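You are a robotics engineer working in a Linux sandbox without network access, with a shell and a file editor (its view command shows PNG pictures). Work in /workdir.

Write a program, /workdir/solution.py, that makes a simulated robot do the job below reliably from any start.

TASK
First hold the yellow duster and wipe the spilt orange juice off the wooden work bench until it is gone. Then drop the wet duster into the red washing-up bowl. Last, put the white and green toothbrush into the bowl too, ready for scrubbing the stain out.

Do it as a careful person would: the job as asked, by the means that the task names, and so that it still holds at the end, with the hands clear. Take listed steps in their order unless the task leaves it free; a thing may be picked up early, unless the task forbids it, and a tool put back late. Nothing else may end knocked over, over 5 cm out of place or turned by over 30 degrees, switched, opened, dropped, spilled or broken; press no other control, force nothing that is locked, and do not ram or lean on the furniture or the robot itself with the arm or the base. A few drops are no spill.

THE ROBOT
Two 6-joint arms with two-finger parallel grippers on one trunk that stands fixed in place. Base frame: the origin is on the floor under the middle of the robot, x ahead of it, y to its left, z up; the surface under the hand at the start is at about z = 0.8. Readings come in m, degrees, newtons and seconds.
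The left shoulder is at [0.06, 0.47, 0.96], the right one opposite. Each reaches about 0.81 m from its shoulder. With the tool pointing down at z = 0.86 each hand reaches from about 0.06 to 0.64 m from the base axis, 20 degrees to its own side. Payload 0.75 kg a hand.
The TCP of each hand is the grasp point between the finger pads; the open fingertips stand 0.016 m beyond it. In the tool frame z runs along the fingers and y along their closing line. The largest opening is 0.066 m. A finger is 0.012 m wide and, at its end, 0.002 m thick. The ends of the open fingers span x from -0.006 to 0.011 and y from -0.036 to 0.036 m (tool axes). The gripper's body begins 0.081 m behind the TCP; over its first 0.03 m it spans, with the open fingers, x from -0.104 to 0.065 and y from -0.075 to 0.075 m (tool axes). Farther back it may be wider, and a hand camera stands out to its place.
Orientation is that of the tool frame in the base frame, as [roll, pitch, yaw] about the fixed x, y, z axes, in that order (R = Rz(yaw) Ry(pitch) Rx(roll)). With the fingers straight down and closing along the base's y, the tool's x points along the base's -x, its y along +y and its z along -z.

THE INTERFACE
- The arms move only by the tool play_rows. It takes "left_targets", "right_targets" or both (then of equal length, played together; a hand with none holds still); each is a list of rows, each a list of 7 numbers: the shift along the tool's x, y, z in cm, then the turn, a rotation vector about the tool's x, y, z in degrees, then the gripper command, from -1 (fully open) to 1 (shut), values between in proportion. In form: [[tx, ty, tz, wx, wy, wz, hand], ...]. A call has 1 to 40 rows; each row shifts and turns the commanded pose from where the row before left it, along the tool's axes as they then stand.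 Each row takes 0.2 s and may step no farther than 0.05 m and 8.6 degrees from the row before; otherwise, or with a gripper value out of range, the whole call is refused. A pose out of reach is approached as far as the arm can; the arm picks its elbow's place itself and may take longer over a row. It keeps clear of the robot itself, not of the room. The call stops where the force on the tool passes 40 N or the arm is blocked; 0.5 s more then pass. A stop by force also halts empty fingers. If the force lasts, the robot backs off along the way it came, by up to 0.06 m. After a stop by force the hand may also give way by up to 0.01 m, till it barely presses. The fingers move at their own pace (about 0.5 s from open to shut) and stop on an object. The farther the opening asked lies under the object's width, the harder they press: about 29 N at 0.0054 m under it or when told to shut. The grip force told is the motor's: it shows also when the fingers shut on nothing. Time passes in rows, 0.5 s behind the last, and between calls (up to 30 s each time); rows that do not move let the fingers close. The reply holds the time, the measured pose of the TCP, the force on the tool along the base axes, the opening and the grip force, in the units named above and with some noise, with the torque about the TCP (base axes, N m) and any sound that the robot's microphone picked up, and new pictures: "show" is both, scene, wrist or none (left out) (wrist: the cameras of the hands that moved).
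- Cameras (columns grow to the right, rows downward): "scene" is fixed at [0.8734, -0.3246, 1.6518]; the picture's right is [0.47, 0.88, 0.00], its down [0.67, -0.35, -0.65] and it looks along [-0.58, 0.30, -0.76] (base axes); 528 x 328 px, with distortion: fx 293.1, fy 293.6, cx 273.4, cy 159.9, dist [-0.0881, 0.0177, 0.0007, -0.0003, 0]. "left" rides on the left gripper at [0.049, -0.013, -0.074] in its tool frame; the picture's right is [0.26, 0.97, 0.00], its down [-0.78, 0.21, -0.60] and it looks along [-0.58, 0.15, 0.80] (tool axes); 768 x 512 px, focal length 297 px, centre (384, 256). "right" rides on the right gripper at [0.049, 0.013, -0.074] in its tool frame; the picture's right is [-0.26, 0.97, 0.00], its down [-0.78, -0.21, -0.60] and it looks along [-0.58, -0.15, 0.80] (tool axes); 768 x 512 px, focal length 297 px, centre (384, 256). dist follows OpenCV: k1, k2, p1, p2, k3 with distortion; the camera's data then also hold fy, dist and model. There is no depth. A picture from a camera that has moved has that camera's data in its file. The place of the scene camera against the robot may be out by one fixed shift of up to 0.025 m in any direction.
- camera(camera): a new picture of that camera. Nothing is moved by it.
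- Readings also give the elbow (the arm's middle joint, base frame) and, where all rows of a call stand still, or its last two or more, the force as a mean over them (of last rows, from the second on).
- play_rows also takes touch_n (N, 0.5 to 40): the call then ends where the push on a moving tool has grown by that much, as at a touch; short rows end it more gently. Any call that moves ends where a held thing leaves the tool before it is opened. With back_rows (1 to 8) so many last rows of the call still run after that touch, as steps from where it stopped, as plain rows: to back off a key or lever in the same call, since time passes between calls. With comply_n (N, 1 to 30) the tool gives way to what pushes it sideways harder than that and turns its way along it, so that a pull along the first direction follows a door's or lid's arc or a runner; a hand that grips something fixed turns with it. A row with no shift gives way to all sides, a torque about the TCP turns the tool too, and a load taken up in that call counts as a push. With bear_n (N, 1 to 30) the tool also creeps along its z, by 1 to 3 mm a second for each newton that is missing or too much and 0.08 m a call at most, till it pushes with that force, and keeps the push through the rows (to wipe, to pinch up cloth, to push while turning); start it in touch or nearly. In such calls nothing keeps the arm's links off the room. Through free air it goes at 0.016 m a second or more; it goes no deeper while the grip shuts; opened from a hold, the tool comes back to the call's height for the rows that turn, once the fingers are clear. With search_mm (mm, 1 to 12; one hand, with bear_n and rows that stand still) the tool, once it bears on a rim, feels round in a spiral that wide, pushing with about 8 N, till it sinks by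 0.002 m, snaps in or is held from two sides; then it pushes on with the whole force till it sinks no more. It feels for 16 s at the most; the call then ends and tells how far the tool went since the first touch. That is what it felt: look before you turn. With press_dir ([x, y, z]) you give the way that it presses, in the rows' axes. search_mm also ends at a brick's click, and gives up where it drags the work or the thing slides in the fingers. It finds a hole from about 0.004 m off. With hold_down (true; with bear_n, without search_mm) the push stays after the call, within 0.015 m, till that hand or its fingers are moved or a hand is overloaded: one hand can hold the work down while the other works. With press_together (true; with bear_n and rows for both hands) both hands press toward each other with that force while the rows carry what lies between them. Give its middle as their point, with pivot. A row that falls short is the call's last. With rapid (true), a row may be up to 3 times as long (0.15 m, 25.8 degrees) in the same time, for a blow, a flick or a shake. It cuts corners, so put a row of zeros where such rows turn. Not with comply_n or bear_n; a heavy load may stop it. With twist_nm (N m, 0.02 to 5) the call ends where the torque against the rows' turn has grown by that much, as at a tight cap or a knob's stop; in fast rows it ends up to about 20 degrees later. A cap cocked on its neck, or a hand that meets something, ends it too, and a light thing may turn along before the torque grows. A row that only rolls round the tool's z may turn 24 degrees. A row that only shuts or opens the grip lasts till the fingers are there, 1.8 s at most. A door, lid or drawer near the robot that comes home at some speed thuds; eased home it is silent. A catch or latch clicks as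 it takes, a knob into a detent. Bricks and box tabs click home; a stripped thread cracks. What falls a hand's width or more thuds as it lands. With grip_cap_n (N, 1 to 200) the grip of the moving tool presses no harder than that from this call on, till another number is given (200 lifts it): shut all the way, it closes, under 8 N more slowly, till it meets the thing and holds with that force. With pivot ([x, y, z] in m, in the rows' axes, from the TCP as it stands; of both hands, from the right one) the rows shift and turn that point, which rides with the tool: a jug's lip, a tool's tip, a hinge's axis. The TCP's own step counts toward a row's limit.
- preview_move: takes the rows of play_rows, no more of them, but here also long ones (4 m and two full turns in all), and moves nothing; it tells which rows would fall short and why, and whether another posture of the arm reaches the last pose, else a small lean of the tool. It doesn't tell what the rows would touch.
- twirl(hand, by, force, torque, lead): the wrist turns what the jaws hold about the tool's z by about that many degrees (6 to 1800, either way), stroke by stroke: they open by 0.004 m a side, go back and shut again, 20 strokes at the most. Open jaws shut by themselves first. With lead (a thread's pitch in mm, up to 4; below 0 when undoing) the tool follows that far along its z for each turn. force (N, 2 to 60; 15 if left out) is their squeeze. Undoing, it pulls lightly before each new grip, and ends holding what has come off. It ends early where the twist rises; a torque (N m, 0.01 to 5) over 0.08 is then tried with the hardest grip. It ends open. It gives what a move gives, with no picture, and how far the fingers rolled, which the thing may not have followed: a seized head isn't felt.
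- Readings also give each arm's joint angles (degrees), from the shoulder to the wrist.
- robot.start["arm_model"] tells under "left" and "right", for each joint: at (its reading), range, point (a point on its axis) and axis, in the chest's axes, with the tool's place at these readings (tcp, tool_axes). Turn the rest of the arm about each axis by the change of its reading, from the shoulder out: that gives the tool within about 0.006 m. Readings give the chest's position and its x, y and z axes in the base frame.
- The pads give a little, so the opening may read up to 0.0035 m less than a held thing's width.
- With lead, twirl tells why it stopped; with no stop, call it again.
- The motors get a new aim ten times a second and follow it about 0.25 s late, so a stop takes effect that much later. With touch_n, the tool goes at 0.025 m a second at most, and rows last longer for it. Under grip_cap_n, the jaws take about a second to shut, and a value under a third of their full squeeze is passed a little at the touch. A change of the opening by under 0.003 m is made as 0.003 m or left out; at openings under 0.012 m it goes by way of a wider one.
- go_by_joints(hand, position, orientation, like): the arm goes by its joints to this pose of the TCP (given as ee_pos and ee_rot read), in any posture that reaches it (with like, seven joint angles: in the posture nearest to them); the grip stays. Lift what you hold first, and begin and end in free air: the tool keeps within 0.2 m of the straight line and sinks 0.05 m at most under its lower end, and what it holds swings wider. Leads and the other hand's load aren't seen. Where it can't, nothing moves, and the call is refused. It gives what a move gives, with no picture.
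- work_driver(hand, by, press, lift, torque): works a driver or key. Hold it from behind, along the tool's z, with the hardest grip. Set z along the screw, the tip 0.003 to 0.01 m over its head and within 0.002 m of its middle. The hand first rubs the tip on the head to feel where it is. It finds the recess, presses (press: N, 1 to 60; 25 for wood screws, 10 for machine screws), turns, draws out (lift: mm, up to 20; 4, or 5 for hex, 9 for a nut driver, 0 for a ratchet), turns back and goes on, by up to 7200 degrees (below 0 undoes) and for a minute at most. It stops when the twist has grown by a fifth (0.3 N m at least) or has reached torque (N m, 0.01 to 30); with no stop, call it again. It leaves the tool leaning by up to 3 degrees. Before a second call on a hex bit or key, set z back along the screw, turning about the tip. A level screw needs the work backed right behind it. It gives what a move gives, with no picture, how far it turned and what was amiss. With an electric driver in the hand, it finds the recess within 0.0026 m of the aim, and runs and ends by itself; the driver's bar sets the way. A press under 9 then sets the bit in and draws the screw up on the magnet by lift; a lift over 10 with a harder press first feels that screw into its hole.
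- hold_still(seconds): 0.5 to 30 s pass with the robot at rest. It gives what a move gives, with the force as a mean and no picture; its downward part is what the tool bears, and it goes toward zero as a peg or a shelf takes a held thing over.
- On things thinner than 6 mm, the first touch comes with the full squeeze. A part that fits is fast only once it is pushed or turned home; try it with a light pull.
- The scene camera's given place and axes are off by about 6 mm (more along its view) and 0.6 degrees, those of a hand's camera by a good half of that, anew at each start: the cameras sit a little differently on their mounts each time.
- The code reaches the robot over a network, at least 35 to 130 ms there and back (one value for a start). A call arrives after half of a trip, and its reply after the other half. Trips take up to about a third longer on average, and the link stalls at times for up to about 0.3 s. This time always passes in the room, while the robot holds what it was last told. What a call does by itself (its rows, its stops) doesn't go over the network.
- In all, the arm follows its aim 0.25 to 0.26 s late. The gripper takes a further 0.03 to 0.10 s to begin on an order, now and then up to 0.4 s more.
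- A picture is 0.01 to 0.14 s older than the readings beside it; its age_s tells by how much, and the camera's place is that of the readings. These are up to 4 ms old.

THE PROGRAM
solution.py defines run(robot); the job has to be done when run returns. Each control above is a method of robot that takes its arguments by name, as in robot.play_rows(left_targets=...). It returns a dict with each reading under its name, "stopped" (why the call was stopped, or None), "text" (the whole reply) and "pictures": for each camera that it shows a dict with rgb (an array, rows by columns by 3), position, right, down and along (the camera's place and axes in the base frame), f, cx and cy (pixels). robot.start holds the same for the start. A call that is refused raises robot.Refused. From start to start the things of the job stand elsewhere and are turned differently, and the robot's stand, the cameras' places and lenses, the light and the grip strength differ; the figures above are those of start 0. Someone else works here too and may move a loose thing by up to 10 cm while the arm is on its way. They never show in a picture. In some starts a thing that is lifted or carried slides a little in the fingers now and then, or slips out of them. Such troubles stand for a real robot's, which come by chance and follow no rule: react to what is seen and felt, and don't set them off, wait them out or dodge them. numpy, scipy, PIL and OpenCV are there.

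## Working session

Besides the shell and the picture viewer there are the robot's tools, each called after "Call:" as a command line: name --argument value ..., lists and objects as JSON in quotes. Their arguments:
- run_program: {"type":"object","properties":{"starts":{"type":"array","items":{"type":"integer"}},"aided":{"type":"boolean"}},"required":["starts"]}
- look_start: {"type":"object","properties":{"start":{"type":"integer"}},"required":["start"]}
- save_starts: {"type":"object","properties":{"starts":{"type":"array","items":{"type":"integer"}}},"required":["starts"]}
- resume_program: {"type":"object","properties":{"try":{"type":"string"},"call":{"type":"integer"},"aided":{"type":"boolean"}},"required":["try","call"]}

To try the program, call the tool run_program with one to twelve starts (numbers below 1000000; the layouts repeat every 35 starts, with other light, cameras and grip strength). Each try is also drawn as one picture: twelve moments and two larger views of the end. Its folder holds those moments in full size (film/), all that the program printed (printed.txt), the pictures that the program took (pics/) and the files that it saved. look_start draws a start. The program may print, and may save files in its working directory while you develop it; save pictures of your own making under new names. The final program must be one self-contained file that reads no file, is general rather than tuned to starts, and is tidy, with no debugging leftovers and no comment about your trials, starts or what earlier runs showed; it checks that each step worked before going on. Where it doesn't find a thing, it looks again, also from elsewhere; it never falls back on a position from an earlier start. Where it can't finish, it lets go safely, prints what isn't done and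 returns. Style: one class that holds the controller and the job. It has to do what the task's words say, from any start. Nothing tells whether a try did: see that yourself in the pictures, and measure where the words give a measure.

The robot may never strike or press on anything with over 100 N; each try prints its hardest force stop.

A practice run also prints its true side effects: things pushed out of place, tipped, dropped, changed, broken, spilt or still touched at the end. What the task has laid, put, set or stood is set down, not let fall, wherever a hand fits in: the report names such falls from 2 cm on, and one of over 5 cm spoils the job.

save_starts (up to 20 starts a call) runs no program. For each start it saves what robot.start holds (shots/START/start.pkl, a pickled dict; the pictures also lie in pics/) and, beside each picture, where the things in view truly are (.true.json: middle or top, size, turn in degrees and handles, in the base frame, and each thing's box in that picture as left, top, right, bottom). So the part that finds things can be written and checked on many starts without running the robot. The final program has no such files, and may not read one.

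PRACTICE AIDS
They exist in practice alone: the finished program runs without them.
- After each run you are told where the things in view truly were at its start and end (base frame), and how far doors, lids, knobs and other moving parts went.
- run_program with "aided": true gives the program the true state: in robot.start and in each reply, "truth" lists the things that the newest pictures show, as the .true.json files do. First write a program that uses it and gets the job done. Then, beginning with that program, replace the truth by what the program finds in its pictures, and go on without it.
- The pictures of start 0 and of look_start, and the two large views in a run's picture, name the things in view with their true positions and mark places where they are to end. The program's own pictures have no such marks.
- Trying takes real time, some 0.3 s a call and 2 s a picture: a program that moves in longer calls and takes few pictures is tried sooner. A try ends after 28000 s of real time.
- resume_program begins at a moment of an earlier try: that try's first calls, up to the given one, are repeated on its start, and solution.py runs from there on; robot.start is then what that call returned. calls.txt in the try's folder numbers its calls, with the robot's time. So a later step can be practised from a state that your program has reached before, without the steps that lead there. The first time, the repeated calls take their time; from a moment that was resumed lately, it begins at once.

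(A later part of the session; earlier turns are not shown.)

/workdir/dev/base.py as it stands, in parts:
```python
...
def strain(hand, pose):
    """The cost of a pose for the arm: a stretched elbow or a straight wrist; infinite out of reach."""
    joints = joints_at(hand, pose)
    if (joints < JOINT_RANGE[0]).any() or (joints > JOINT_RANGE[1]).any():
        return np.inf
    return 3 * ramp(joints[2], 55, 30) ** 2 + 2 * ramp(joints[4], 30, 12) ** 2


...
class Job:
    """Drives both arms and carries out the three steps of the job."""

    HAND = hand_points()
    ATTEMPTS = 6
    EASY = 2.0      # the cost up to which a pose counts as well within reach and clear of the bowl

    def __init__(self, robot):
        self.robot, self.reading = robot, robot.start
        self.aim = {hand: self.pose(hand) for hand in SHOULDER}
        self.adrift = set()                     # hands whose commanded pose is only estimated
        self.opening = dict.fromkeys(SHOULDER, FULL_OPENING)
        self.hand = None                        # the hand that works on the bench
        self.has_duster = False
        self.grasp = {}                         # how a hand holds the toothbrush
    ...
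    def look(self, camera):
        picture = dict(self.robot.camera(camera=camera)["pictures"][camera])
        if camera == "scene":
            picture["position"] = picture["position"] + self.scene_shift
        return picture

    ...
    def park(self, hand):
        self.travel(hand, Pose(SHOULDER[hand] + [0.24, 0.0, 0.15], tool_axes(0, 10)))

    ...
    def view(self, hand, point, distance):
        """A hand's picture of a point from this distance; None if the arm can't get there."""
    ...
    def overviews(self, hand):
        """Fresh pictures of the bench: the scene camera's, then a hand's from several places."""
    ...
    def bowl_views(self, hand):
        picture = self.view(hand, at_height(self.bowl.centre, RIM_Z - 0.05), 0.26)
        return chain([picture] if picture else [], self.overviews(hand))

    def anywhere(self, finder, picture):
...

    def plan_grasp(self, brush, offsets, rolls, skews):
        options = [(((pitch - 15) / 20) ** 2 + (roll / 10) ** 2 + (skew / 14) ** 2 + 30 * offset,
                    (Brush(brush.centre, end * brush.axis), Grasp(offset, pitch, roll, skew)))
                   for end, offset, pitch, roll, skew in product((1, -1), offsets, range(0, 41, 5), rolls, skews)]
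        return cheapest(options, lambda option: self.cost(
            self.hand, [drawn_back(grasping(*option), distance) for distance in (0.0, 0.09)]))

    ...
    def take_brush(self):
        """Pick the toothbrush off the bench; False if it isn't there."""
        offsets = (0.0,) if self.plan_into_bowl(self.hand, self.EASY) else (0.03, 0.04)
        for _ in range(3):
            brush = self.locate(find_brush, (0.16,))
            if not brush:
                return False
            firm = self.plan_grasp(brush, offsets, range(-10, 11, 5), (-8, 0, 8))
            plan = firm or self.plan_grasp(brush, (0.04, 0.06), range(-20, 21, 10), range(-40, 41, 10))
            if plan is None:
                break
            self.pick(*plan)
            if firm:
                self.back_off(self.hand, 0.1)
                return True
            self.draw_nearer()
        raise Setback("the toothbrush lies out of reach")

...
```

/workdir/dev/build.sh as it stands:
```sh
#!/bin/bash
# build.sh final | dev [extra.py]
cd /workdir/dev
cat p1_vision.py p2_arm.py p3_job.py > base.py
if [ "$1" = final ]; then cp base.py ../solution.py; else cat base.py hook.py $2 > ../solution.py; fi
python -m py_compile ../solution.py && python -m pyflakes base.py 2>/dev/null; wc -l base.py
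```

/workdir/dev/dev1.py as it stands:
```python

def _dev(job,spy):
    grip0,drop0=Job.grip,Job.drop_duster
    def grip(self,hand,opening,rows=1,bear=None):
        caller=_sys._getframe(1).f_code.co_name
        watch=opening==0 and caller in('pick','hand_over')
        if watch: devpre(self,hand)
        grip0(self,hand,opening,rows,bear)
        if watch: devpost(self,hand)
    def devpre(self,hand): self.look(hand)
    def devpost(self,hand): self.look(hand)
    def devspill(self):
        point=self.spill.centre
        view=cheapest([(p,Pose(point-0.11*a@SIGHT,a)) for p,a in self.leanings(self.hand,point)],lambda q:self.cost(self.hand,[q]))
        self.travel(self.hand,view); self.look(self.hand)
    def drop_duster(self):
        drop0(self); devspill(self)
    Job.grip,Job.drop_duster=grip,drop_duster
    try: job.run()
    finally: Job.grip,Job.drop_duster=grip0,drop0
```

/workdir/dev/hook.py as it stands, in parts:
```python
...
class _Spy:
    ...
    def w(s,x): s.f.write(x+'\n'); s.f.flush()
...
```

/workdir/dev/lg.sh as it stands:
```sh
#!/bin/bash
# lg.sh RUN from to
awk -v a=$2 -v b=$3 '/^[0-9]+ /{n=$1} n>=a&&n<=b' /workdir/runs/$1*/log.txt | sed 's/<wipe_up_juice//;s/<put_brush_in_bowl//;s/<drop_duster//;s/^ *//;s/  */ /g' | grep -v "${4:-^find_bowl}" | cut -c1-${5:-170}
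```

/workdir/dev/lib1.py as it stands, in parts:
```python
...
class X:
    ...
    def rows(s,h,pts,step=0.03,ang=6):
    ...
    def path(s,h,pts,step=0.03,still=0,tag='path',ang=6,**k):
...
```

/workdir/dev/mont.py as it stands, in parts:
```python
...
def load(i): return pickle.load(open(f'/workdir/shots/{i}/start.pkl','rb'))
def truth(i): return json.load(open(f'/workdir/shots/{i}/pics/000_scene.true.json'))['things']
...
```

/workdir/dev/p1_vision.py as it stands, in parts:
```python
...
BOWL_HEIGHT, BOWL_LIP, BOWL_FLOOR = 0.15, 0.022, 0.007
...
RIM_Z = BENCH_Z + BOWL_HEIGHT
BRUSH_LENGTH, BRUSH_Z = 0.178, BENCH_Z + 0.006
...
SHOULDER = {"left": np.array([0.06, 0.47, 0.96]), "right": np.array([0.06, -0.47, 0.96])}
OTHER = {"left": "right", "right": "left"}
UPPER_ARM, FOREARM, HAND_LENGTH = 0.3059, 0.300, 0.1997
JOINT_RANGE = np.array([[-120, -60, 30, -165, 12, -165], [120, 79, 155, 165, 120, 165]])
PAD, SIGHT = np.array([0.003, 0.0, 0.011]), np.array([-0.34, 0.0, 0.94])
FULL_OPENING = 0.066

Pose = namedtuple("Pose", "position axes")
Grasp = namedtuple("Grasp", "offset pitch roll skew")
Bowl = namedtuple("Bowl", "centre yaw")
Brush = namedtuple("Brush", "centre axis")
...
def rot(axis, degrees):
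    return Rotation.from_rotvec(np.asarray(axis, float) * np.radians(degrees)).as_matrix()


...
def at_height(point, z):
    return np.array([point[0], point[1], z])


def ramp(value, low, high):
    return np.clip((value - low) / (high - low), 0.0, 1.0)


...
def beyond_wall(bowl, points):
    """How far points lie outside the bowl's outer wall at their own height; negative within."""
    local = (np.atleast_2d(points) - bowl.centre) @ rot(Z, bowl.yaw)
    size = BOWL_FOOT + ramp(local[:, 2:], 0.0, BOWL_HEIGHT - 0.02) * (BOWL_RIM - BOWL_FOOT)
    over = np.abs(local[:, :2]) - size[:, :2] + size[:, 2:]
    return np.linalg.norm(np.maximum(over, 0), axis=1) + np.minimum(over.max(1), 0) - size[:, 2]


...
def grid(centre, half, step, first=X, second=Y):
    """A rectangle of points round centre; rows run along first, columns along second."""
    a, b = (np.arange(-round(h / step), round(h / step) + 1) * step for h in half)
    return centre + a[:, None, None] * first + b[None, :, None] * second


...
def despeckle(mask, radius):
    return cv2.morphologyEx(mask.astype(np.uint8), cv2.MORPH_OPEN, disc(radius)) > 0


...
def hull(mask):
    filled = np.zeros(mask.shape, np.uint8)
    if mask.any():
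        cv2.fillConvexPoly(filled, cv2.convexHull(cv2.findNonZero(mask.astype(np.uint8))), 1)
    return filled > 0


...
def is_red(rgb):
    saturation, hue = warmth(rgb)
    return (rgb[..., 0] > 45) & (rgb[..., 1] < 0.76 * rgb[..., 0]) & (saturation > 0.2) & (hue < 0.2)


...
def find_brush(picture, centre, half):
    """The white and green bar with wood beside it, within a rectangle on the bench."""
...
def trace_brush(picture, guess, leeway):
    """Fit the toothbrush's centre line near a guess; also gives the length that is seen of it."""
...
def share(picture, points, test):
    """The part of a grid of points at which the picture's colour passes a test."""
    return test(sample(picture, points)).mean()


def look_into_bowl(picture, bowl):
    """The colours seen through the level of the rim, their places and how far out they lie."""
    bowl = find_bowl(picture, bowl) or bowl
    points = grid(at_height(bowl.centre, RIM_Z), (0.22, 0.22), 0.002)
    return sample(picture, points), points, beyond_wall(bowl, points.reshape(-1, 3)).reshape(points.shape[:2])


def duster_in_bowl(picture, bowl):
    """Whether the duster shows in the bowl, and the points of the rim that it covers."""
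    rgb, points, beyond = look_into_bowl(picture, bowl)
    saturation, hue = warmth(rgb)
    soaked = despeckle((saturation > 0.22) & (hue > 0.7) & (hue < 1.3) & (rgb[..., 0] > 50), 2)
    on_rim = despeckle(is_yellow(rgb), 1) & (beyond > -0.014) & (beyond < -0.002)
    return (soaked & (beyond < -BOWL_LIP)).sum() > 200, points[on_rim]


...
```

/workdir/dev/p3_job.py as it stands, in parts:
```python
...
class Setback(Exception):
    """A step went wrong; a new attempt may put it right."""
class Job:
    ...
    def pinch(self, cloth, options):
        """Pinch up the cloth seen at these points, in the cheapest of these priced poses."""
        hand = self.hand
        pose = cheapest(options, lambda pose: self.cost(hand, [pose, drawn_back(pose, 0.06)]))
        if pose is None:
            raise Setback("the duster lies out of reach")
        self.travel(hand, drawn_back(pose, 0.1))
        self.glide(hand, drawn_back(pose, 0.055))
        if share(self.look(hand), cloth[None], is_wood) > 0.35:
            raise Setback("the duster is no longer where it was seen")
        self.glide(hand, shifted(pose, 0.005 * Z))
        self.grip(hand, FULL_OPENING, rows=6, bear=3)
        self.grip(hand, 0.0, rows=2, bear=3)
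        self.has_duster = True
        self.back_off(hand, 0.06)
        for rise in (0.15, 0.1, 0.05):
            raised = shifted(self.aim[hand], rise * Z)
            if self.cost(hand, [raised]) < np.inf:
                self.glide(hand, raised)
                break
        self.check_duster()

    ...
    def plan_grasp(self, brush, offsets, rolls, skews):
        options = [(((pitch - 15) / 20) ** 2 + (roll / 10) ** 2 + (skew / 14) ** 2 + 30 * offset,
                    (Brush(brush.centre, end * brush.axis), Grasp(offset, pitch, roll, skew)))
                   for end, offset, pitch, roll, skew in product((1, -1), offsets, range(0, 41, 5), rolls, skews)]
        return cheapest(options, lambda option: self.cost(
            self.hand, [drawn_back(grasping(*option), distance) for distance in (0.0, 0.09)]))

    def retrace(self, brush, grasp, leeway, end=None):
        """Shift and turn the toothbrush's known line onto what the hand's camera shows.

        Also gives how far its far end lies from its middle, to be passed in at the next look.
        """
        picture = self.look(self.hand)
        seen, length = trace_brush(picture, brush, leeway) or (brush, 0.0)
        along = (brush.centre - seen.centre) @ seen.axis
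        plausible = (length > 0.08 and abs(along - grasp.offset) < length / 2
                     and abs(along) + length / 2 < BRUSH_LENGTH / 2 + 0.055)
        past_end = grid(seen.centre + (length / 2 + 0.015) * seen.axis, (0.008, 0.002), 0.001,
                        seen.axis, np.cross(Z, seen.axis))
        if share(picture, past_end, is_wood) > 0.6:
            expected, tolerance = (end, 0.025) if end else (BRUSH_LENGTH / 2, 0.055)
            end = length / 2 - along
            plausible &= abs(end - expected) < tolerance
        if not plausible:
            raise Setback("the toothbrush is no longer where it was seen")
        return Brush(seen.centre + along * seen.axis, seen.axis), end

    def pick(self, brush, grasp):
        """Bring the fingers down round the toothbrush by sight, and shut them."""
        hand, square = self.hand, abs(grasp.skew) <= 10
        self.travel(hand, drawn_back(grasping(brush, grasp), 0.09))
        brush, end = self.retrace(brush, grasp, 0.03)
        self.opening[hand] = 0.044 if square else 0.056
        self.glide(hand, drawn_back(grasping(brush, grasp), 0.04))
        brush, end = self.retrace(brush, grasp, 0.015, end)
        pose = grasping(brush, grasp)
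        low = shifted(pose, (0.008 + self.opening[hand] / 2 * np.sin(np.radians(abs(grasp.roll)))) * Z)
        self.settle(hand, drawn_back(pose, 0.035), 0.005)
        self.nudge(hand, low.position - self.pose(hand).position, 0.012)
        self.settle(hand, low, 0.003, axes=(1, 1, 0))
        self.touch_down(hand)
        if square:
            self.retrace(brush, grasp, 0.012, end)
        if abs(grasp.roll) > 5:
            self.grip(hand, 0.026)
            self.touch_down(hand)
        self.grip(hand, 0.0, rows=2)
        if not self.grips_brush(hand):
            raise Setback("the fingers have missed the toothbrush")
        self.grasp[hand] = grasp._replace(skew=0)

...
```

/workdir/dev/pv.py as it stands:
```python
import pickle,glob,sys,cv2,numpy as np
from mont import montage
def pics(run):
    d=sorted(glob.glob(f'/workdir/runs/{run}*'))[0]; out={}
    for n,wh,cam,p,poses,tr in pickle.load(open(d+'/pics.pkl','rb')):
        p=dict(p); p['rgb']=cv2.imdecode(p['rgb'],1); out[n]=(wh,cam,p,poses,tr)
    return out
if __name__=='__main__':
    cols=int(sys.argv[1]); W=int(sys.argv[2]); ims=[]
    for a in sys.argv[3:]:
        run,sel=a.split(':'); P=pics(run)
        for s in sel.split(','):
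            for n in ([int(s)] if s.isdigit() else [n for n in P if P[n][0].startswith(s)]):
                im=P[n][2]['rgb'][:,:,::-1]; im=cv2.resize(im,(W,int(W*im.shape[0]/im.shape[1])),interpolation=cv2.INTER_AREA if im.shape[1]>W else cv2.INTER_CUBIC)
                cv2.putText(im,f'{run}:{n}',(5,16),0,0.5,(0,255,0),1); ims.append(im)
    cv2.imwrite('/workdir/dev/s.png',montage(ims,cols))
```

View /workdir/dev/s.png

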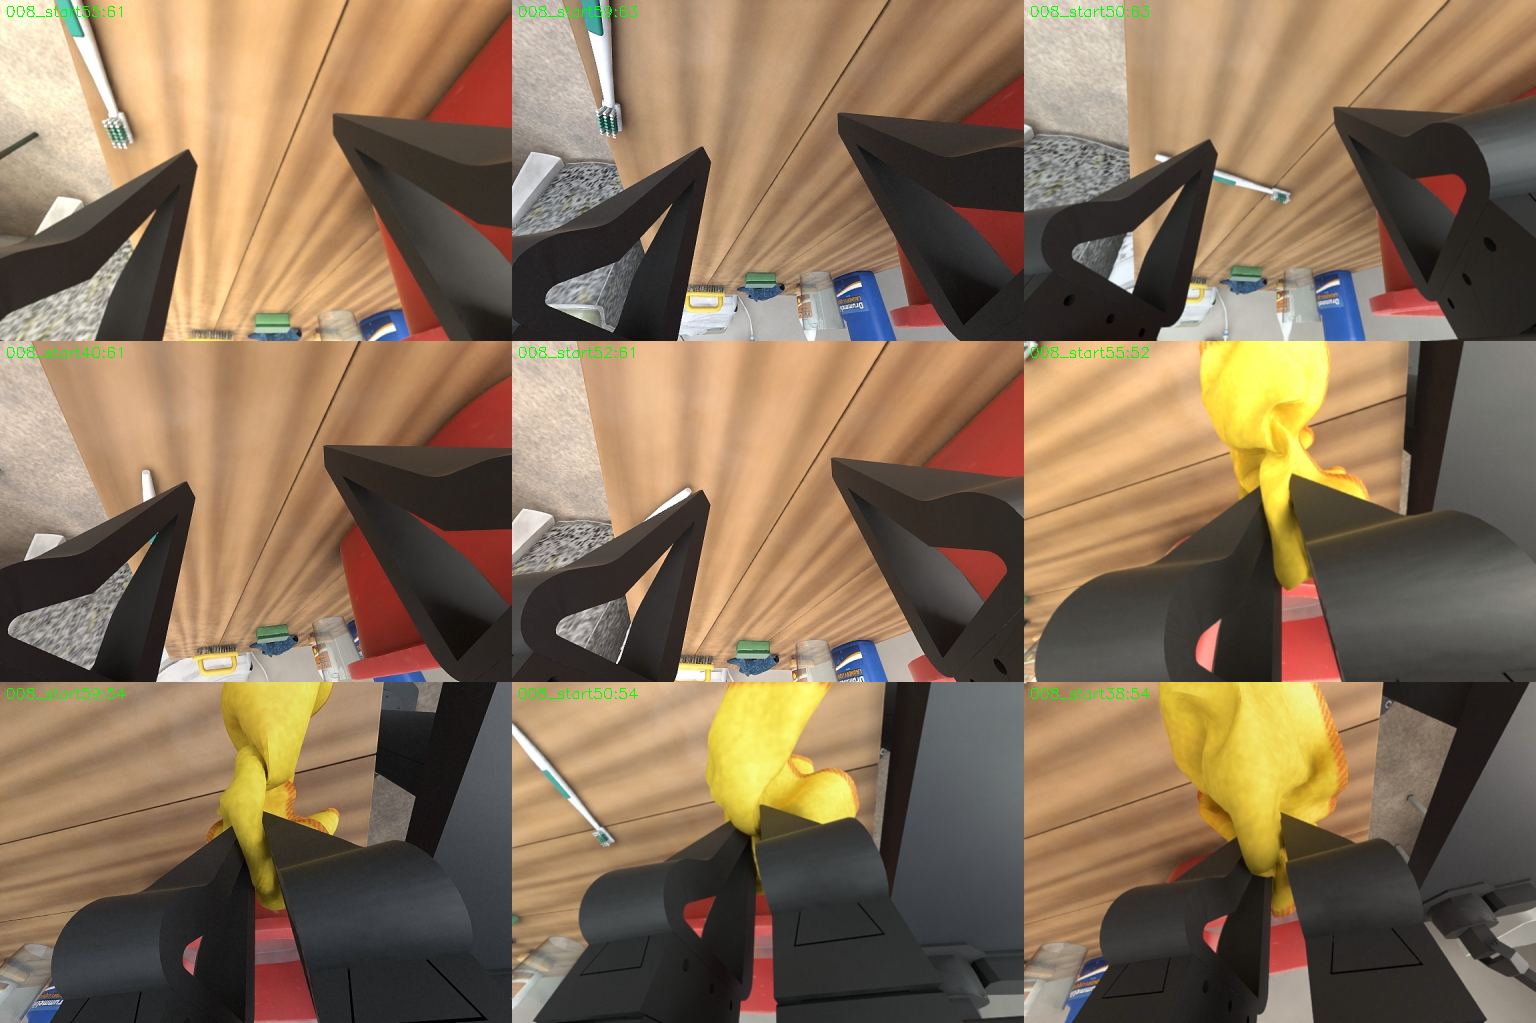

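```bash
cd /workdir/dev; python - <<'E'
def sub(f,a,b):
    s=open(f).read(); assert s.count(a)==1,(f,a,s.count(a)); open(f,'w').write(s.replace(a,b))
V,A,J='p1_vision.py','p2_arm.py','p3_job.py'
sub(V,'''    soaked = despeckle((saturation > 0.22) & (hue > 0.7) & (hue < 1.3) & (rgb[..., 0] > 50), 2)
''','''    inside = hull(despeckle(is_red(rgb), 2)) & (beyond < -BOWL_LIP)
    soaked = despeckle((saturation > 0.22) & (hue > 0.55) & (hue < 1.3) & (rgb[..., 0] > 50), 2)
''')
sub(V,"(soaked & (beyond < -BOWL_LIP)).sum() > 200","(soaked & inside).sum() > 120")
sub(J,'''        picture = self.view(hand, at_height(self.bowl.centre, RIM_Z - 0.05), 0.26)
        return chain([picture] if picture else [], self.overviews(hand))
''','''        """Fresh pictures into the bowl: by this hand, by the scene camera, by the other hand."""
        point = at_height(self.bowl.centre, RIM_Z - 0.04)
        yield self.view(hand, point, 0.26) or self.look(hand)
        self.park(hand)
        yield self.look("scene")
        picture = self.view(OTHER[hand], point, 0.26) or self.look(OTHER[hand])
        self.park(OTHER[hand])
        yield picture
''')
E
./build.sh dev dev1.py; cat > t5.py <<'E'
import base as B,numpy as np,mont,sys
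from base import *
class R: pass
rng=np.random.default_rng(0); tot=bad=awk=0
for s in map(int,sys.argv[1:]):
    T={t['name']:t for t in mont.truth(s)}; r=R(); r.start=mont.load(s); j=Job(r)
    b=T['washing up bowl']; j.bowl=Bowl(at_height(b['centre'],0.8),b['yaw']); t=T['old toothbrush']; D=np.array(T['yellow duster']['centre'])
    j.hand=min(SHOULDER,key=lambda h:np.linalg.norm(D-SHOULDER[h])); ax=rot(Z,t['yaw'])@X; out=''
    for a in range(0,360,45):
        c=at_height(t['centre'],BRUSH_Z)+0.09*rot(Z,a)@X
        pts=c+np.linspace(-.09,.09,7)[:,None]*ax
        if c[1]<D[1]-0.012-0.135 or beyond_wall(j.bowl,pts).min()<0.005: out+=' -'; continue
        br=Brush(c,ax); tot+=1
        if j.plan_grasp(br,(0.03,0.04),range(-10,11,5),(-8,0,8)): out+=' ok'
        elif j.plan_grasp(br,(0.04,0.06),range(-20,21,10),range(-40,41,10)): out+=' awk'; awk+=1
        else: out+=f' BAD({np.linalg.norm((pts-SHOULDER[j.hand])[:,:2],axis=1).min():.2f},{beyond_wall(j.bowl,at_height(c,RIM_Z))[0]:.2f})'; bad+=1
    print(s,np.round(t['centre'][:2],2),t['yaw'],out,flush=True)
print(tot,awk,bad)
E
(OMP_NUM_THREADS=1 python t5.py $(seq 0 17) > a.txt & OMP_NUM_THREADS=1 python t5.py $(seq 18 34) > b.txt; wait); cat a.txt b.txt
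```

```text
1129 base.py
0 [ 0.54 -0.24] -11.0  ok ok ok ok ok - - -
1 [ 0.65 -0.19] 167.0  ok ok ok ok ok - - -
2 [ 0.62 -0.14] -96.0  awk awk ok ok ok ok ok ok
3 [ 0.7 -0.2] -1.0  awk awk ok ok ok - - -
4 [ 0.68 -0.23] -137.0  ok ok ok ok ok ok - ok
5 [ 0.66 -0.26] -2.0  ok ok ok ok ok - - -
6 [ 0.68 -0.16] -83.0  BAD(0.75,0.25) BAD(0.75,0.18) awk ok ok ok - awk
7 [ 0.48 -0.23] 15.0  ok ok ok ok ok - - -
8 [ 0.68 -0.17] -118.0  awk awk ok ok ok ok - ok
9 [ 0.65 -0.18] -3.0  ok ok ok ok ok ok - ok
10 [ 0.68 -0.23] 169.0  ok ok ok ok ok - - -
11 [ 0.7  -0.23] 124.0  BAD(0.74,0.27) BAD(0.75,0.20) BAD(0.71,0.14) awk ok - - -
12 [ 0.65 -0.22] 75.0  awk awk ok ok ok ok - ok
13 [ 0.66 -0.14] -1.0  awk awk ok ok ok - - -
14 [ 0.57 -0.26] -169.0  ok ok ok ok ok - - -
15 [ 0.61 -0.08] 96.0  awk BAD(0.72,0.13) awk ok ok ok ok awk
16 [ 0.66 -0.19] 177.0  ok ok ok ok ok - - -
17 [ 0.64 -0.26] -29.0  ok ok ok ok ok - - -
106 16 6
18 [ 0.66 -0.2 ] 16.0  ok ok ok ok ok - - -
19 [ 0.6  -0.06] -94.0  awk awk awk ok ok ok ok ok
20 [ 0.47 -0.33] 9.0  ok ok ok ok ok - - -
21 [ 0.5  -0.21] -180.0  ok ok ok ok ok - - -
22 [ 0.7  -0.25] -127.0  awk awk ok ok ok - - -
23 [ 0.52 -0.2 ] -158.0  ok ok ok ok ok - - -
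24 [ 0.52 -0.28] -6.0  ok ok ok ok ok - - -
25 [0.63 0.5 ] -75.0  awk awk ok ok ok ok ok ok
26 [ 0.64 -0.24] -175.0  - ok ok ok - - - -
27 [ 0.59 -0.18] 1.0  ok ok ok ok ok - - -
28 [ 0.65 -0.18] -80.0  BAD(0.72,0.27) awk awk ok ok - - -
29 [ 0.57 -0.25] -177.0  ok ok ok ok ok - - -
30 [ 0.63 -0.11] 66.0  awk awk ok ok ok ok ok ok
31 [ 0.66 -0.22] -105.0  awk awk ok ok ok ok ok ok
32 [ 0.66 -0.23] -97.0  awk awk ok ok ok - - -
33 [ 0.63 -0.14] 75.0  awk awk ok ok ok ok ok ok
34 [ 0.67 -0.17] -6.0  awk awk ok ok ok ok - ok
100 19 1
```

```bash
cd /workdir/dev; python - <<'E'
def sub(f,a,b):
    s=open(f).read(); assert s.count(a)==1,(f,a,s.count(a)); open(f,'w').write(s.replace(a,b))
V,A,J='p1_vision.py','p2_arm.py','p3_job.py'
sub(V,"[[-120, -60, 30, -165, 12, -165]","[[-120, -60, 17, -165, 12, -165]")
sub(V,"FULL_OPENING = 0.066\n","FULL_OPENING = 0.066\nEASY, LAST_RESORT = 2.0, 20.0       # costs of a pose: well within reach, and only just so\n")
sub(A,"    return 3 * ramp(joints[2], 55, 30) ** 2 + 2 * ramp(joints[4], 30, 12) ** 2\n",
"    stretch = 3 * ramp(joints[2], 55, 30) ** 2 if joints[2] >= 30 else LAST_RESORT + (30 - joints[2]) / 2\n    return stretch + 2 * ramp(joints[4], 30, 12) ** 2\n")
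sub(J,"    EASY = 2.0      # the cost up to which a pose counts as well within reach and clear of the bowl\n","")
s=open(J).read().replace("self.EASY","EASY"); open(J,'w').write(s)
sub(J,"def plan_grasp(self, brush, offsets, rolls, skews):","def plan_grasp(self, brush, offsets, rolls, skews, limit=np.inf):")
sub(J,"for distance in (0.0, 0.09)]))","for distance in (0.0, 0.09)]), limit)")
sub(J,"range(-10, 11, 5), (-8, 0, 8))","range(-10, 11, 5), (-8, 0, 8), LAST_RESORT)")
sub(J,"(0.04, 0.06), range(-20, 21, 10), range(-40, 41, 10))","(0.04, 0.06, 0.07), range(-30, 31, 10), range(-40, 41, 10))")
E
./build.sh dev dev1.py; sed -i 's/(-8,0,8)): out/(-8,0,8),20): out/; s/elif j.plan_grasp(br,(0.04,0.06),range(-20,21,10),range(-40,41,10)): out+=.*/elif (p:=j.plan_grasp(br,(0.04,0.06,0.07),range(-30,31,10),range(-40,41,10))): out+=f" {tuple(p[1])}b{joints_at(j.hand,grasping(*p))[2]:.0f}"; awk+=1/' t5.py; grep -n "POSE\|JOINT_RANGE" base.py; (OMP_NUM_THREADS=1 python t5.py 6 11 15 2 3 8 > a.txt & OMP_NUM_THREADS=1 python t5.py 28 19 22 31 32 > b.txt; wait); cat a.txt b.txt
```

```text
1130 base.py
26:JOINT_RANGE = np.array([[-120, -60, 17, -165, 12, -165], [120, 79, 155, 165, 120, 165]])
408:    if (joints < JOINT_RANGE[0]).any() or (joints > JOINT_RANGE[1]).any():
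6 [ 0.68 -0.16] -83.0  BAD(0.75,0.25) BAD(0.75,0.18) (0.07, 40, -20, -20)b33 ok ok ok - (0.06, 30, -30, -20)b30
11 [ 0.7  -0.23] 124.0  BAD(0.74,0.27) BAD(0.75,0.20) (0.04, 25, 30, 30)b30 (0.04, 0, 20, 0)b37 ok - - -
15 [ 0.61 -0.08] 96.0  (0.07, 40, -20, -30)b33 (0.07, 40, -20, -30)b30 (0.07, 40, -10, -20)b39 ok ok ok ok (0.04, 40, -10, -20)b35
2 [ 0.62 -0.14] -96.0  (0.07, 40, -10, -20)b32 (0.07, 40, -10, -20)b36 ok ok ok ok ok ok
3 [ 0.7 -0.2] -1.0  (0.07, 40, 0, 10)b30 (0.07, 40, 10, 10)b32 ok ok ok - - -
8 [ 0.68 -0.17] -118.0  (0.07, 40, -10, -20)b31 (0.07, 40, -10, -20)b32 ok ok ok ok - ok
40 14 4
28 [ 0.65 -0.18] -80.0  (0.04, 35, -30, -30)b30 (0.07, 35, -30, -20)b31 (0.04, 40, -10, -20)b32 ok ok - - -
19 [ 0.6  -0.06] -94.0  (0.07, 40, -20, -10)b31 (0.07, 40, -20, -20)b34 (0.07, 40, -10, -10)b42 ok ok ok ok ok
22 [ 0.7  -0.25] -127.0  (0.07, 40, -10, -10)b32 (0.07, 40, -10, -10)b39 ok ok ok - - -
31 [ 0.66 -0.22] -105.0  (0.07, 40, -10, -20)b36 (0.07, 40, -10, -10)b36 ok ok ok ok ok ok
32 [ 0.66 -0.23] -97.0  (0.07, 35, -20, -20)b32 (0.07, 40, -10, -20)b31 ok ok ok - - -
31 12 0
```

```bash
cd /workdir/dev; python - <<'E'
def sub(f,a,b):
    s=open(f).read(); assert s.count(a)==1,(f,a,s.count(a)); open(f,'w').write(s.replace(a,b))
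V,A,J='p1_vision.py','p2_arm.py','p3_job.py'
sub(V,"[[-120, -60, 17, -165, 12, -165]","[[-120, -60, 30, -165, 12, -165]")
sub(V,"EASY, LAST_RESORT = 2.0, 20.0       # costs of a pose: well within reach, and only just so\n","EASY = 2.0      # the cost up to which a pose counts as well within reach and clear of the bowl\n")
sub(A,"    stretch = 3 * ramp(joints[2], 55, 30) ** 2 if joints[2] >= 30 else LAST_RESORT + (30 - joints[2]) / 2\n    return stretch + 2 * ramp(joints[4], 30, 12) ** 2\n",
"    return 3 * ramp(joints[2], 55, 30) ** 2 + 2 * ramp(joints[4], 30, 12) ** 2\n")
sub(J,"def plan_grasp(self, brush, offsets, rolls, skews, limit=np.inf):","def plan_grasp(self, brush, offsets, rolls, skews):")
sub(J,"for distance in (0.0, 0.09)]), limit)","for distance in (0.0, 0.09)]))")
sub(J,"(-8, 0, 8), LAST_RESORT)","(-8, 0, 8))")
sub(J,"+ 30 * offset,","+ (offset / 0.045) ** 3,")
sub(V,'''def look_into_bowl(''','''def free_end(picture, brush, along):
    """The point this far along the toothbrush if bare wood shows beyond it, else None."""
    end = brush.centre + along * brush.axis
    beyond = grid(end + 0.011 * np.sign(along) * brush.axis, (0.006, 0.002), 0.001, brush.axis, np.cross(Z, brush.axis))
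    return end if share(picture, beyond, is_wood) > 0.6 else None


def look_into_bowl(''')
s=open(J).read()
a=s.index("    def retrace("); b=s.index("    def pick(")
s=s[:a]+'''    def retrace(self, brush, grasp, leeway, tip=None):
        """Move the toothbrush's known line onto what the hand's camera shows, if that is near enough.

        Also gives where its far end shows, for comparison at the next look.
        """
        picture = self.look(self.hand)
        seen, length = trace_brush(picture, brush, leeway) or (brush, 0.0)
        near, far = (free_end(picture, seen, side * length / 2) for side in (-1, 1))
        known = (brush.centre - seen.centre) @ seen.axis
        middle = known if near is None else (BRUSH_LENGTH - length) / 2
        slid = abs(middle - known) > 0.03 or abs(middle) + length / 2 > BRUSH_LENGTH / 2 + 0.055
        if far is not None:
            slid |= middle + BRUSH_LENGTH / 2 - length / 2 > 0.055 if tip is None else np.linalg.norm(far - tip) > 0.03
        if slid or length < 0.08 or abs(middle - grasp.offset) > length / 2:
            raise Setback("the toothbrush is no longer where it was seen")
        return Brush(seen.centre + middle * seen.axis, seen.axis), tip if far is None else far

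'''+s[b:]
s=s.replace("brush, end = self.retrace(brush, grasp, 0.03)","brush, tip = self.retrace(brush, grasp, 0.03)").replace("brush, end = self.retrace(brush, grasp, 0.015, end)","brush, tip = self.retrace(brush, grasp, 0.015, tip)").replace("self.retrace(brush, grasp, 0.012, end)","self.retrace(brush, grasp, 0.012, tip)")
open(J,'w').write(s)
E
./build.sh dev dev1.py; cat > t6.py <<'E'
# replay retrace on logged pictures
import pv,base as B,numpy as np,glob,os,re,sys
class J(B.Job):
    def __init__(s): s.hand='x'
    def look(s,h): return s.p
j=J()
for d in sorted(glob.glob('../runs/'+(sys.argv[1] if sys.argv[1:] else '00[678]')+'*')):
    run=os.path.basename(d); P=pv.pics(run); br=None; o=[]
    for n,(wh,cam,p,poses,tr) in P.items():
        if 'confirm' in wh: last=(p,tr); br=None; k=0
        if wh.startswith('retrace') or (wh.startswith('devpre<grip<pick') and run<'008'):
            ax=poses[cam][1]
            if br is None:
                f=B.find_brush(last[0],B.at_height(last[1]['old toothbrush'][0],B.BRUSH_Z),(0.19,0.17)); br=B.Brush(f.centre,f.axis*np.sign(-ax[:,0]@f.axis)); tip=None; o.append('|')
            j.p=p
            try:
                nb,nt=j.retrace(br,B.Grasp(0.03,0,0,0),(0.03,0.015,0.012,0.012)[k],tip)
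                o.append(f"{n}:d{(nb.centre-br.centre)@br.axis*1000:.0f} e{(nb.centre-tr['old toothbrush'][0])@br.axis*1000:.0f}"+(f" t{np.linalg.norm(nt-tip)*1000:.0f}" if tip is not None else '')); br,tip=nb,nt
            except B.Setback: o.append(f'{n}:MOVED')
            k+=1
    print(run,*o)
E
python t6.py
```

```text
1133 base.py
006_start9 | 64:d0 e5 66:d0 e5 t4
007_start13 | 66:d-8 e-1 68:d1 e0 t6 73:d-0 e0 t0
007_start19 | 72:d-17 e1 74:d0 e1 t0 79:d-0 e1 t0
007_start22 | 72:d-0 e-10 74:d-0 e-10 t1 79:d0 e-9 t4
007_start25 | 85:d0 e3 87:d-0 e3 t4 96:d-0 e3 t6
007_start26 | 67:d-0 e3 69:MOVED | 79:d-0 e4 81:d0 e4 t1 87:d-0 e4 t1
007_start6 | 67:d17 e-12 69:d1 e-11 t0 78:MOVED | 93:d-0 e-3 95:d-0 e-3 t4 101:d-0 e-3 t3
008_start38
008_start40 | 67:d0 e4 69:MOVED 74:MOVED | 84:d-11 e-7 86:d-1 e-8 t0 92:d-0 e-8 t0
008_start50 | 69:d9 e-6 71:d-1 e-7 t0 76:d-0 e-7 t0
008_start52 | 67:d-0 e17 69:MOVED | 79:d-7 e1 81:d0 e1 t11 86:d0 e1 t0
008_start55 | 67:d0 e-9 69:d0 e-9 t6 76:d0 e-9 t13
008_start59 | 69:d0 e-4 71:d-0 e-4 t7 76:d-0 e-4 t10
```

```bash
cd /workdir/dev; python - <<'E'
def sub(f,a,b):
    s=open(f).read(); assert s.count(a)==1,(f,a,s.count(a)); open(f,'w').write(s.replace(a,b))
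V,A,J='p1_vision.py','p2_arm.py','p3_job.py'
s=open(J).read()
a=s.index("        slid = abs(middle - known)"); b=s.index("    def pick(")
s=s[:a]+'''        centre = seen.centre + middle * seen.axis
        astray = abs(middle - known) > 0.03 or abs(middle) + length / 2 > BRUSH_LENGTH / 2 + 0.055
        if far is not None:
            expected, tolerance = (centre + BRUSH_LENGTH / 2 * seen.axis, 0.055) if tip is None else (tip, 0.03)
            astray |= np.linalg.norm(far - expected) > tolerance
        if astray or length < 0.08 or abs(middle - grasp.offset) > length / 2:
            raise Setback("the toothbrush is no longer where it was seen")
        return Brush(centre, seen.axis), tip if far is None else far

'''+s[b:]
open(J,'w').write(s)
sub(J,"        hand, square = self.hand, abs(grasp.skew) <= 10\n","        hand = self.hand\n")
sub(J,"0.044 if square else 0.056","0.056 if abs(grasp.skew) > 20 else 0.044")
sub(J,"        if square:\n","        if abs(grasp.skew) < 10 and abs(grasp.roll) <= 10:      # else a finger hides most of it\n")
E
cat > dev2.py <<'E'

def _dev(job,spy):
    b=[t for t in spy.start['truth'] if t['name']=='washing up bowl'][0]['centre']
    key=min(SCEN,key=lambda k:np.hypot(k[0]-b[0],k[1]-b[1])); todo=list(SCEN[key]); real=spy.r; seen={}
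    class Inj:
        start=real.start; Refused=real.Refused
        def __getattr__(s,n): return getattr(real,n)
        def play_rows(s,**k):
            f=_sys._getframe(1); n=[]
            while f:
                if f.f_code.co_name not in('play','call','<genexpr>'): n.append(f.f_code.co_name)
                f=f.f_back
            wh='<'.join(n[:2]); seen[wh]=seen.get(wh,0)+1
            for t in todo:
                if t[0]==wh and t[1]==seen[wh]:
                    todo.remove(t); h='left_targets' if 'left_targets' in k else 'right_targets'; rows=k[h]; m=max(1,int(len(rows)*t[2]))
                    real.play_rows(**{**k,h:rows[:m]}); o=real.play_rows(**{h:[[0]*6+[-1]]*3+([[0,0,-4,0,0,0,-1]]*2 if 'bear_n' in k else [])+[[0]*6+[1]]*2})
                    spy.w(f'!!!! injected slip {t}'); o=dict(o); o['stopped']='slip'; return o
            return real.play_rows(**k)
    spy.r=Inj(); job.run()
E
python - <<'E'
import sys; sys.path.insert(0,'/workdir/dev')
import mont
S={0:[('travel<wipe',1,0.5),('glide<back_off',2,1.0)],
   7:[('wipe<wipe_up_juice',3,0.5),('travel<put_brush_in_bowl',1,0.3)],
   10:[('travel<release_over_bowl',1,0.6),('travel<hand_over',1,0.9)],
   14:[('travel<release_over_bowl',1,0.8),('travel<put_brush_in_bowl',1,0.6)]}
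o={tuple([t for t in mont.truth(s) if t['name']=='washing up bowl'][0]['centre'][:2]):v for s,v in S.items()}
open('/workdir/dev/dev2.py','a').write('SCEN='+repr(o)+'\n'); print(o)
E
./build.sh dev dev2.py
```

```text
{(0.36, 0.116): [('travel<wipe', 1, 0.5), ('glide<back_off', 2, 1.0)], (0.42, 0.17): [('wipe<wipe_up_juice', 3, 0.5), ('travel<put_brush_in_bowl', 1, 0.3)], (0.47, 0.12): [('travel<release_over_bowl', 1, 0.6), ('travel<hand_over', 1, 0.9)], (0.374, 0.12): [('travel<release_over_bowl', 1, 0.8), ('travel<put_brush_in_bowl', 1, 0.6)]}
1135 base.py
```

Call:
run_program --starts '[35,42,45,49]' --aided true

```text
start 35: the program ran to its end; ended at 174 s after 123 calls; force stops 0; side effects: none; picture: runs/009_start35/film.png
truly, at the start (base frame, m): yellow duster middle [0.291, -0.143, 0.814], its own corners [[0.394, -0.111, 0.802], [0.368, -0.18, 0.81], [0.176, -0.209, 0.788], [0.276, -0.047, 0.801]], 32% lying open; washing up bowl middle [0.36, 0.116, 0.875], turned -177.0 degrees; old toothbrush middle [0.536, -0.24, 0.808], turned -11.0 degrees; clothes peg middle [0.27, 0.36, 0.805], turned -111.0 degrees; clothes peg middle [0.34, 0.356, 0.805], turned -103.0 degrees
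truly, at the end (base frame, m): yellow duster middle [0.38, 0.121, 0.825], its own corners [[0.365, 0.235, 0.805], [0.377, 0.148, 0.816], [0.403, 0.005, 0.809], [0.365, 0.124, 0.805]], 24% lying open; washing up bowl middle [0.36, 0.116, 0.875], turned -177.0 degrees; old toothbrush middle [0.366, 0.128, 0.851], turned -145.0 degrees; clothes peg middle [0.27, 0.36, 0.805], turned -111.0 degrees; clothes peg middle [0.34, 0.356, 0.805], turned -103.0 degrees; clothes peg middle [0.41, 0.352, 0.805], turned -75.0 degrees
truly, parts that move: left bench drawer slides from 0 (shut) to 320 (open) mm: 0 at the start, 0 to 0 on the way, 0 at the end; middle bench drawer slides from 0 (shut) to 320 (open) mm: 0 at the start, 0 to 0 on the way, 0 at the end
[25 t29.4] Setback: the duster is not in the fingers
[75 t98.9] Done: wipe up the juice
[83 t109.8] Done: drop the duster into the bowl
[118 t167.9] Done: put the toothbrush into the bowl

start 42: the program ran to its end; ended at 250 s after 161 calls; force stops 1, the hardest at 40 N; side effects: none; picture: runs/009_start42/film.png
truly, at the start (base frame, m): yellow duster middle [0.291, -0.093, 0.814], its own corners [[0.394, -0.061, 0.802], [0.368, -0.13, 0.81], [0.176, -0.159, 0.788], [0.276, 0.003, 0.801]], 32% lying open; washing up bowl middle [0.42, 0.17, 0.875], turned -90.0 degrees; old toothbrush middle [0.485, -0.226, 0.808], turned 15.0 degrees
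truly, at the end (base frame, m): yellow duster middle [0.421, 0.159, 0.823], its own corners [[0.472, 0.205, 0.816], [0.419, 0.127, 0.824], [0.397, 0.083, 0.808], [0.371, 0.185, 0.805]], 20% lying open; washing up bowl middle [0.42, 0.17, 0.875], turned -90.0 degrees; old toothbrush middle [0.401, 0.178, 0.851], turned 52.0 degrees
truly, parts that move: left bench drawer slides from 0 (shut) to 320 (open) mm: 0 at the start, 0 to 0 on the way, 0 at the end
[37 t56.0] Setback: the duster is not in the fingers
[84 t130.5] Done: wipe up the juice
[91 t143.4] Done: drop the duster into the bowl
[116 t182.9] Setback: the toothbrush has slipped out
[156 t244.6] Done: put the toothbrush into the bowl

start 45: the program ran to its end; ended at 113 s after 90 calls; force stops 0; side effects: none; picture: runs/009_start45/film.png
truly, at the start (base frame, m): yellow duster middle [0.341, -0.143, 0.814], its own corners [[0.444, -0.111, 0.802], [0.418, -0.18, 0.81], [0.226, -0.209, 0.788], [0.326, -0.047, 0.801]], 32% lying open; washing up bowl middle [0.47, 0.12, 0.875], turned -90.0 degrees; old toothbrush middle [0.679, -0.233, 0.808], turned 169.0 degrees; clothes peg middle [0.32, 0.36, 0.805], turned -111.0 degrees; clothes peg middle [0.39, 0.356, 0.805], turned -103.0 degrees
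truly, at the end (base frame, m): yellow duster middle [0.406, -0.039, 0.913], its own corners [[0.438, 0.039, 0.815], [0.44, -0.054, 0.952], [0.421, -0.086, 0.811], [0.345, 0.01, 0.91]], 15% lying open; washing up bowl middle [0.47, 0.12, 0.875], turned -90.0 degrees; old toothbrush middle [0.679, -0.233, 0.808], turned 169.0 degrees; clothes peg middle [0.32, 0.36, 0.805], turned -111.0 degrees; clothes peg middle [0.39, 0.356, 0.805], turned -103.0 degrees; left bench drawer middle [0.515, -0.101, 0.677], slid to 0.0 (shut 0.0, open 0.32)
truly, parts that move: left bench drawer slides from 0 (shut) to 320 (open) mm: 0 at the start, 0 to 0 on the way, 0 at the end; middle bench drawer slides from 0 (shut) to 320 (open) mm: 0 at the start, 0 to 0 on the way, 0 at the end
[54 t80.5] Done: wipe up the juice
[57 t86.9] Setback: the duster is not in the fingers
[63 t92.8] Setback: the duster lies out of reach
[68 t96.5] Setback: the duster lies out of reach
[73 t100.1] Setback: the duster lies out of reach
[78 t103.7] Setback: the duster lies out of reach
[83 t107.5] Setback: the duster lies out of reach
[89 t112.6] NOT done: drop the duster into the bowl
[89 t112.6] NOT done: put the toothbrush into the bowl

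start 49: the program ran to its end; ended at 245 s after 150 calls; force stops 0; side effects: none; picture: runs/009_start49/film.png
truly, at the start (base frame, m): yellow duster middle [0.291, -0.143, 0.814], its own corners [[0.394, -0.111, 0.802], [0.368, -0.18, 0.81], [0.176, -0.209, 0.788], [0.276, -0.047, 0.801]], 32% lying open; washing up bowl middle [0.374, 0.12, 0.875], turned 3.0 degrees; old toothbrush middle [0.572, -0.264, 0.808], turned -169.0 degrees; clothes peg middle [0.27, 0.36, 0.805], turned -111.0 degrees
truly, at the end (base frame, m): yellow duster middle [0.35, 0.078, 0.822], its own corners [[0.431, 0.019, 0.805], [0.333, 0.042, 0.806], [0.26, 0.016, 0.814], [0.301, 0.196, 0.812]], 32% lying open; washing up bowl middle [0.374, 0.12, 0.875], turned 3.0 degrees; old toothbrush middle [0.36, 0.129, 0.851], turned -138.0 degrees
truly, parts that move: left bench drawer slides from 0 (shut) to 320 (open) mm: 0 at the start, 0 to 0 on the way, 0 at the end; middle bench drawer slides from 0 (shut) to 320 (open) mm: 0 at the start, 0 to 0 on the way, 0 at the end
[52 t80.4] Done: wipe up the juice
[55 t88.3] Setback: the duster is not in the fingers
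[61 t94.5] Done: drop the duster into the bowl
[85 t139.6] Setback: the toothbrush has slipped out
[108 t176.7] Setback: the toothbrush has slipped out
[145 t238.9] Done: put the toothbrush into the bowl
```

```bash
cd /workdir/dev; ./lg.sh 009_start42 27 47 "cheapest\|^find_\|^share" 230; echo; ./lg.sh 009_start45 55 64 "cheapest" 170; echo; ./lg.sh 009_start49 83 92 "cheapest" 200;  ./lg.sh 009_start49 100 112 "cheapest" 260; grep -c anchor ../runs/009*/log.txt; python pv.py 3 512 009_start45:view\<bowl,refit_bowl\<check 009_start49:view\<confirm
```

```text
27 wipe<_dev R7b t37.1 [564,-104,828] F[-22,-9,9] w4.4 q[26,49,68,48,46,-50]
28 wipe<_dev R8b t39.3 [480,-92,825] F[18,6,10] w4.4 q[32,37,93,62,32,-63]
!!!! injected slip ('wipe', 3, 0.5)
29 wipe<_dev R8b t43.6 [503,-134,856] F[16,9,-7] w0.0 q[26,35,88,50,43,-54] STOP=slip []
30 wipe<_dev R3b t44.8 [474,-125,848] F[18,8,-7] w0.0 q[29,32,95,53,39,-56]
31 wipe<_dev R8b t47.0 [575,-158,842] F[-21,-6,3] w0.0 q[20,46,71,47,50,-54]
32 wipe<_dev R8b t49.2 [486,-183,822] F[22,4,2] w0.0 q[22,33,102,64,38,-74]
33 wipe<_dev R8b t51.4 [574,-192,822] F[-21,-6,6] w0.0 q[17,46,76,50,50,-61]
34 wipe<_dev R7b t53.4 [491,-202,822] F[24,1,3] w0.0 q[19,32,103,65,38,-77]
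35 glide<wipe R2 t54.4 [469,-163,827] F[-3,-1,-8] w0.0 q[25,32,101,59,38,-66]
36 glide<wipe R5 t56.0 [428,-159,962] F[14,7,-2] w0.0 q[28,12,104,45,47,-45]
37 check_duster<wipe right duster=[0.528,-0.072,0.813],None toothbrush=[0.505,-0.223,0.808],5.0
#### Setback: the duster is not in the fingers
38 grip<regroup<_dev L1 t56.9 [301,471,1108] F[0,-1,0] w66.0 q[-1,-28,108,1,90,-1]
39 travel<park<regroup L2 t57.9 [301,471,1108] F[2,-1,0] w66.0 q[-1,-28,108,1,90,-1]
40 grip<regroup<_dev R1 t59.1 [426,-160,962] F[13,7,-2] w66.0 q[28,12,104,44,47,-44]
41 overviews<locate<take_duster scene
42 travel<view<confirm R7 t61.3 [473,-187,948] F[-16,-11,-3] w66.0 q[34,22,82,2,64,-7]
43 anchor<travel<view R0 t62.2 [461,-138,940] F[-15,-13,-4] w66.0 q[40,27,76,0,66,0]
44 view<confirm<locate right
45 travel<pinch<take_duster R4 t63.9 [498,-143,908] F[4,2,7] w66.0 q[32,31,77,14,57,-12]
46 glide<pinch<take_duster R2 t64.9 [502,-135,860] F[-16,-11,2] w66.0 q[33,36,77,15,52,-13]
47 pinch<take_duster right

55 refit_bowl<release_over_bowl scene duster=[0.391,-0.152,0.927],None
find_bowl -> Bowl([0.481 0.12 ],92)
!!!! injected slip ('travel<release_over_bowl', 1, 0.6)
56 travel<release_over_bowl R28 t86.9 [387,-75,1294] F[-6,-5,-6] w0.0 q[50,0,66,0,50,-19] STOP=slip []
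57 check_duster<travel<release_over_bowl right duster=[0.406,-0.039,0.913],None
share -> 0
#### Setback: the duster is not in the fingers
58 grip<regroup<_dev L1 t87.7 [296,471,1107] F[0,0,-1] w66.1 q[-1,-29,109,1,90,-1]
59 travel<park<regroup L2 t88.7 [296,471,1107] F[0,0,0] w66.1 q[-1,-29,109,1,90,-1]
60 grip<regroup<_dev R1 t89.8 [387,-75,1294] F[-4,-6,-6] w65.7 q[50,0,66,1,50,-19]
61 travel<view<bowl_views R8 t92.0 [368,-38,1080] F[2,0,5] w65.7 q[54,13,75,0,60,0]
62 anchor<travel<view R0 t92.8 [365,-42,1074] F[0,-1,2] w65.7 q[54,13,75,0,62,0]
63 view<bowl_views<duster_is_in_bowl right
find_bowl -> None
duster_in_bowl -> (True,(225, 3))
#### Setback: the duster lies out of reach
64 grip<regroup<_dev L1 t93.8 [296,471,1107] F[1,-1,0] w66.1 q[-1,-29,109,1,90,-1]

83 glide<back_off<hand_over R4 t128.9 [411,-231,1065] F[-1,1,-8] w65.3 q[10,10,96,61,86,-22]
84 travel<park<hand_over R10 t131.5 [302,-467,1116] F[10,0,7] w65.3 q[0,-27,106,0,92,0]
!!!! injected slip ('travel', 1, 0.6)
85 travel<_dev L38 t139.6 [327,-23,988] F[13,-20,3] w0.0 q[57,27,68,13,64,1] STOP=slip []
#### Setback: the toothbrush has slipped out
86 grip<regroup<_dev L1 t140.8 [327,-23,988] F[12,-19,2] w65.7 q[57,27,69,14,64,1]
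87 travel<park<regroup L19 t145.3 [327,469,1097] F[12,-1,5] w65.7 q[-2,-24,107,3,86,-5]
88 anchor<travel<park L0 t146.2 [305,470,1105] F[12,0,6] w65.7 q[0,-27,108,0,90,0]
89 grip<regroup<_dev R1 t147.0 [299,-469,1115] F[5,0,2] w65.3 q[0,-28,106,0,92,0]
90 refit_bowl<_dev scene toothbrush=[0.263,-0.047,0.808],-30.0
find_bowl -> Bowl([0.373 0.116],3)
91 overviews<locate<take_brush scene
find_brush -> Brush([ 0.262 -0.046 0.806],149)
92 travel<view<confirm R12 t152.1 [230,-115,954] F[-6,-12,-2] w65.3 q[64,7,102,0,66,0]
100 touch_down<pick<take_brush R5b t165.8 [308,-74,826] F[-6,-10,10] w44.9 q[42,33,100,53,55,-133]
101 glide<nudge<touch_down R1 t166.7 [308,-73,826] F[-6,-10,14] w44.9 q[42,33,100,53,55,-133]
102 retrace<pick<take_brush right
trace_brush -> (Brush([ 0.261 -0.039 0.806],144),0.209)
share -> 0.569
share -> 0
103 grip<pick<take_brush R1 t167.9 [309,-73,824] F[-5,-7,10] w26.4 q[42,33,100,53,55,-133]
104 touch_down<pick<take_brush R5b t169.6 [309,-73,824] F[-2,-4,8] w26.7 q[42,33,100,53,55,-133]
105 glide<nudge<touch_down R1 t170.4 [309,-73,824] F[-2,-5,11] w26.7 q[42,33,100,53,55,-134]
106 grip<pick<take_brush R2 t171.6 [309,-72,823] F[-8,-8,8] w10.9 q[42,33,100,53,55,-134]
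107 glide<back_off<take_brush R4 t173.1 [341,-128,877] F[-2,-1,-9] w10.9 q[33,26,99,46,66,-130]
108 travel<hand_over R30 t176.7 [343,-124,1068] F[-2,-2,-1] w0.0 q[32,1,102,54,62,-111] STOP=stopped in row 8 (right hand): the held thing left the tool; the commanded pose is now the measured one ['heard: thud', 'stopped in row 8 (right hand): the held thing 
#### Setback: the toothbrush has slipped out
109 grip<regroup<_dev L1 t177.5 [301,470,1105] F[1,-2,1] w65.7 q[0,-28,108,0,90,0]
110 travel<park<regroup L2 t178.6 [301,470,1105] F[2,0,1] w65.7 q[0,-28,108,0,90,0]
111 grip<regroup<_dev R1 t179.8 [343,-124,1069] F[-2,0,0] w65.7 q[32,1,102,54,62,-111]
112 refit_bowl<_dev scene toothbrush=[0.551,-0.173,0.806],-9.0
find_bowl -> Bowl([0.372 0.119],3)
../runs/009_start35/log.txt:2
../runs/009_start42/log.txt:3
../runs/009_start45/log.txt:1
../runs/009_start49/log.txt:3
```

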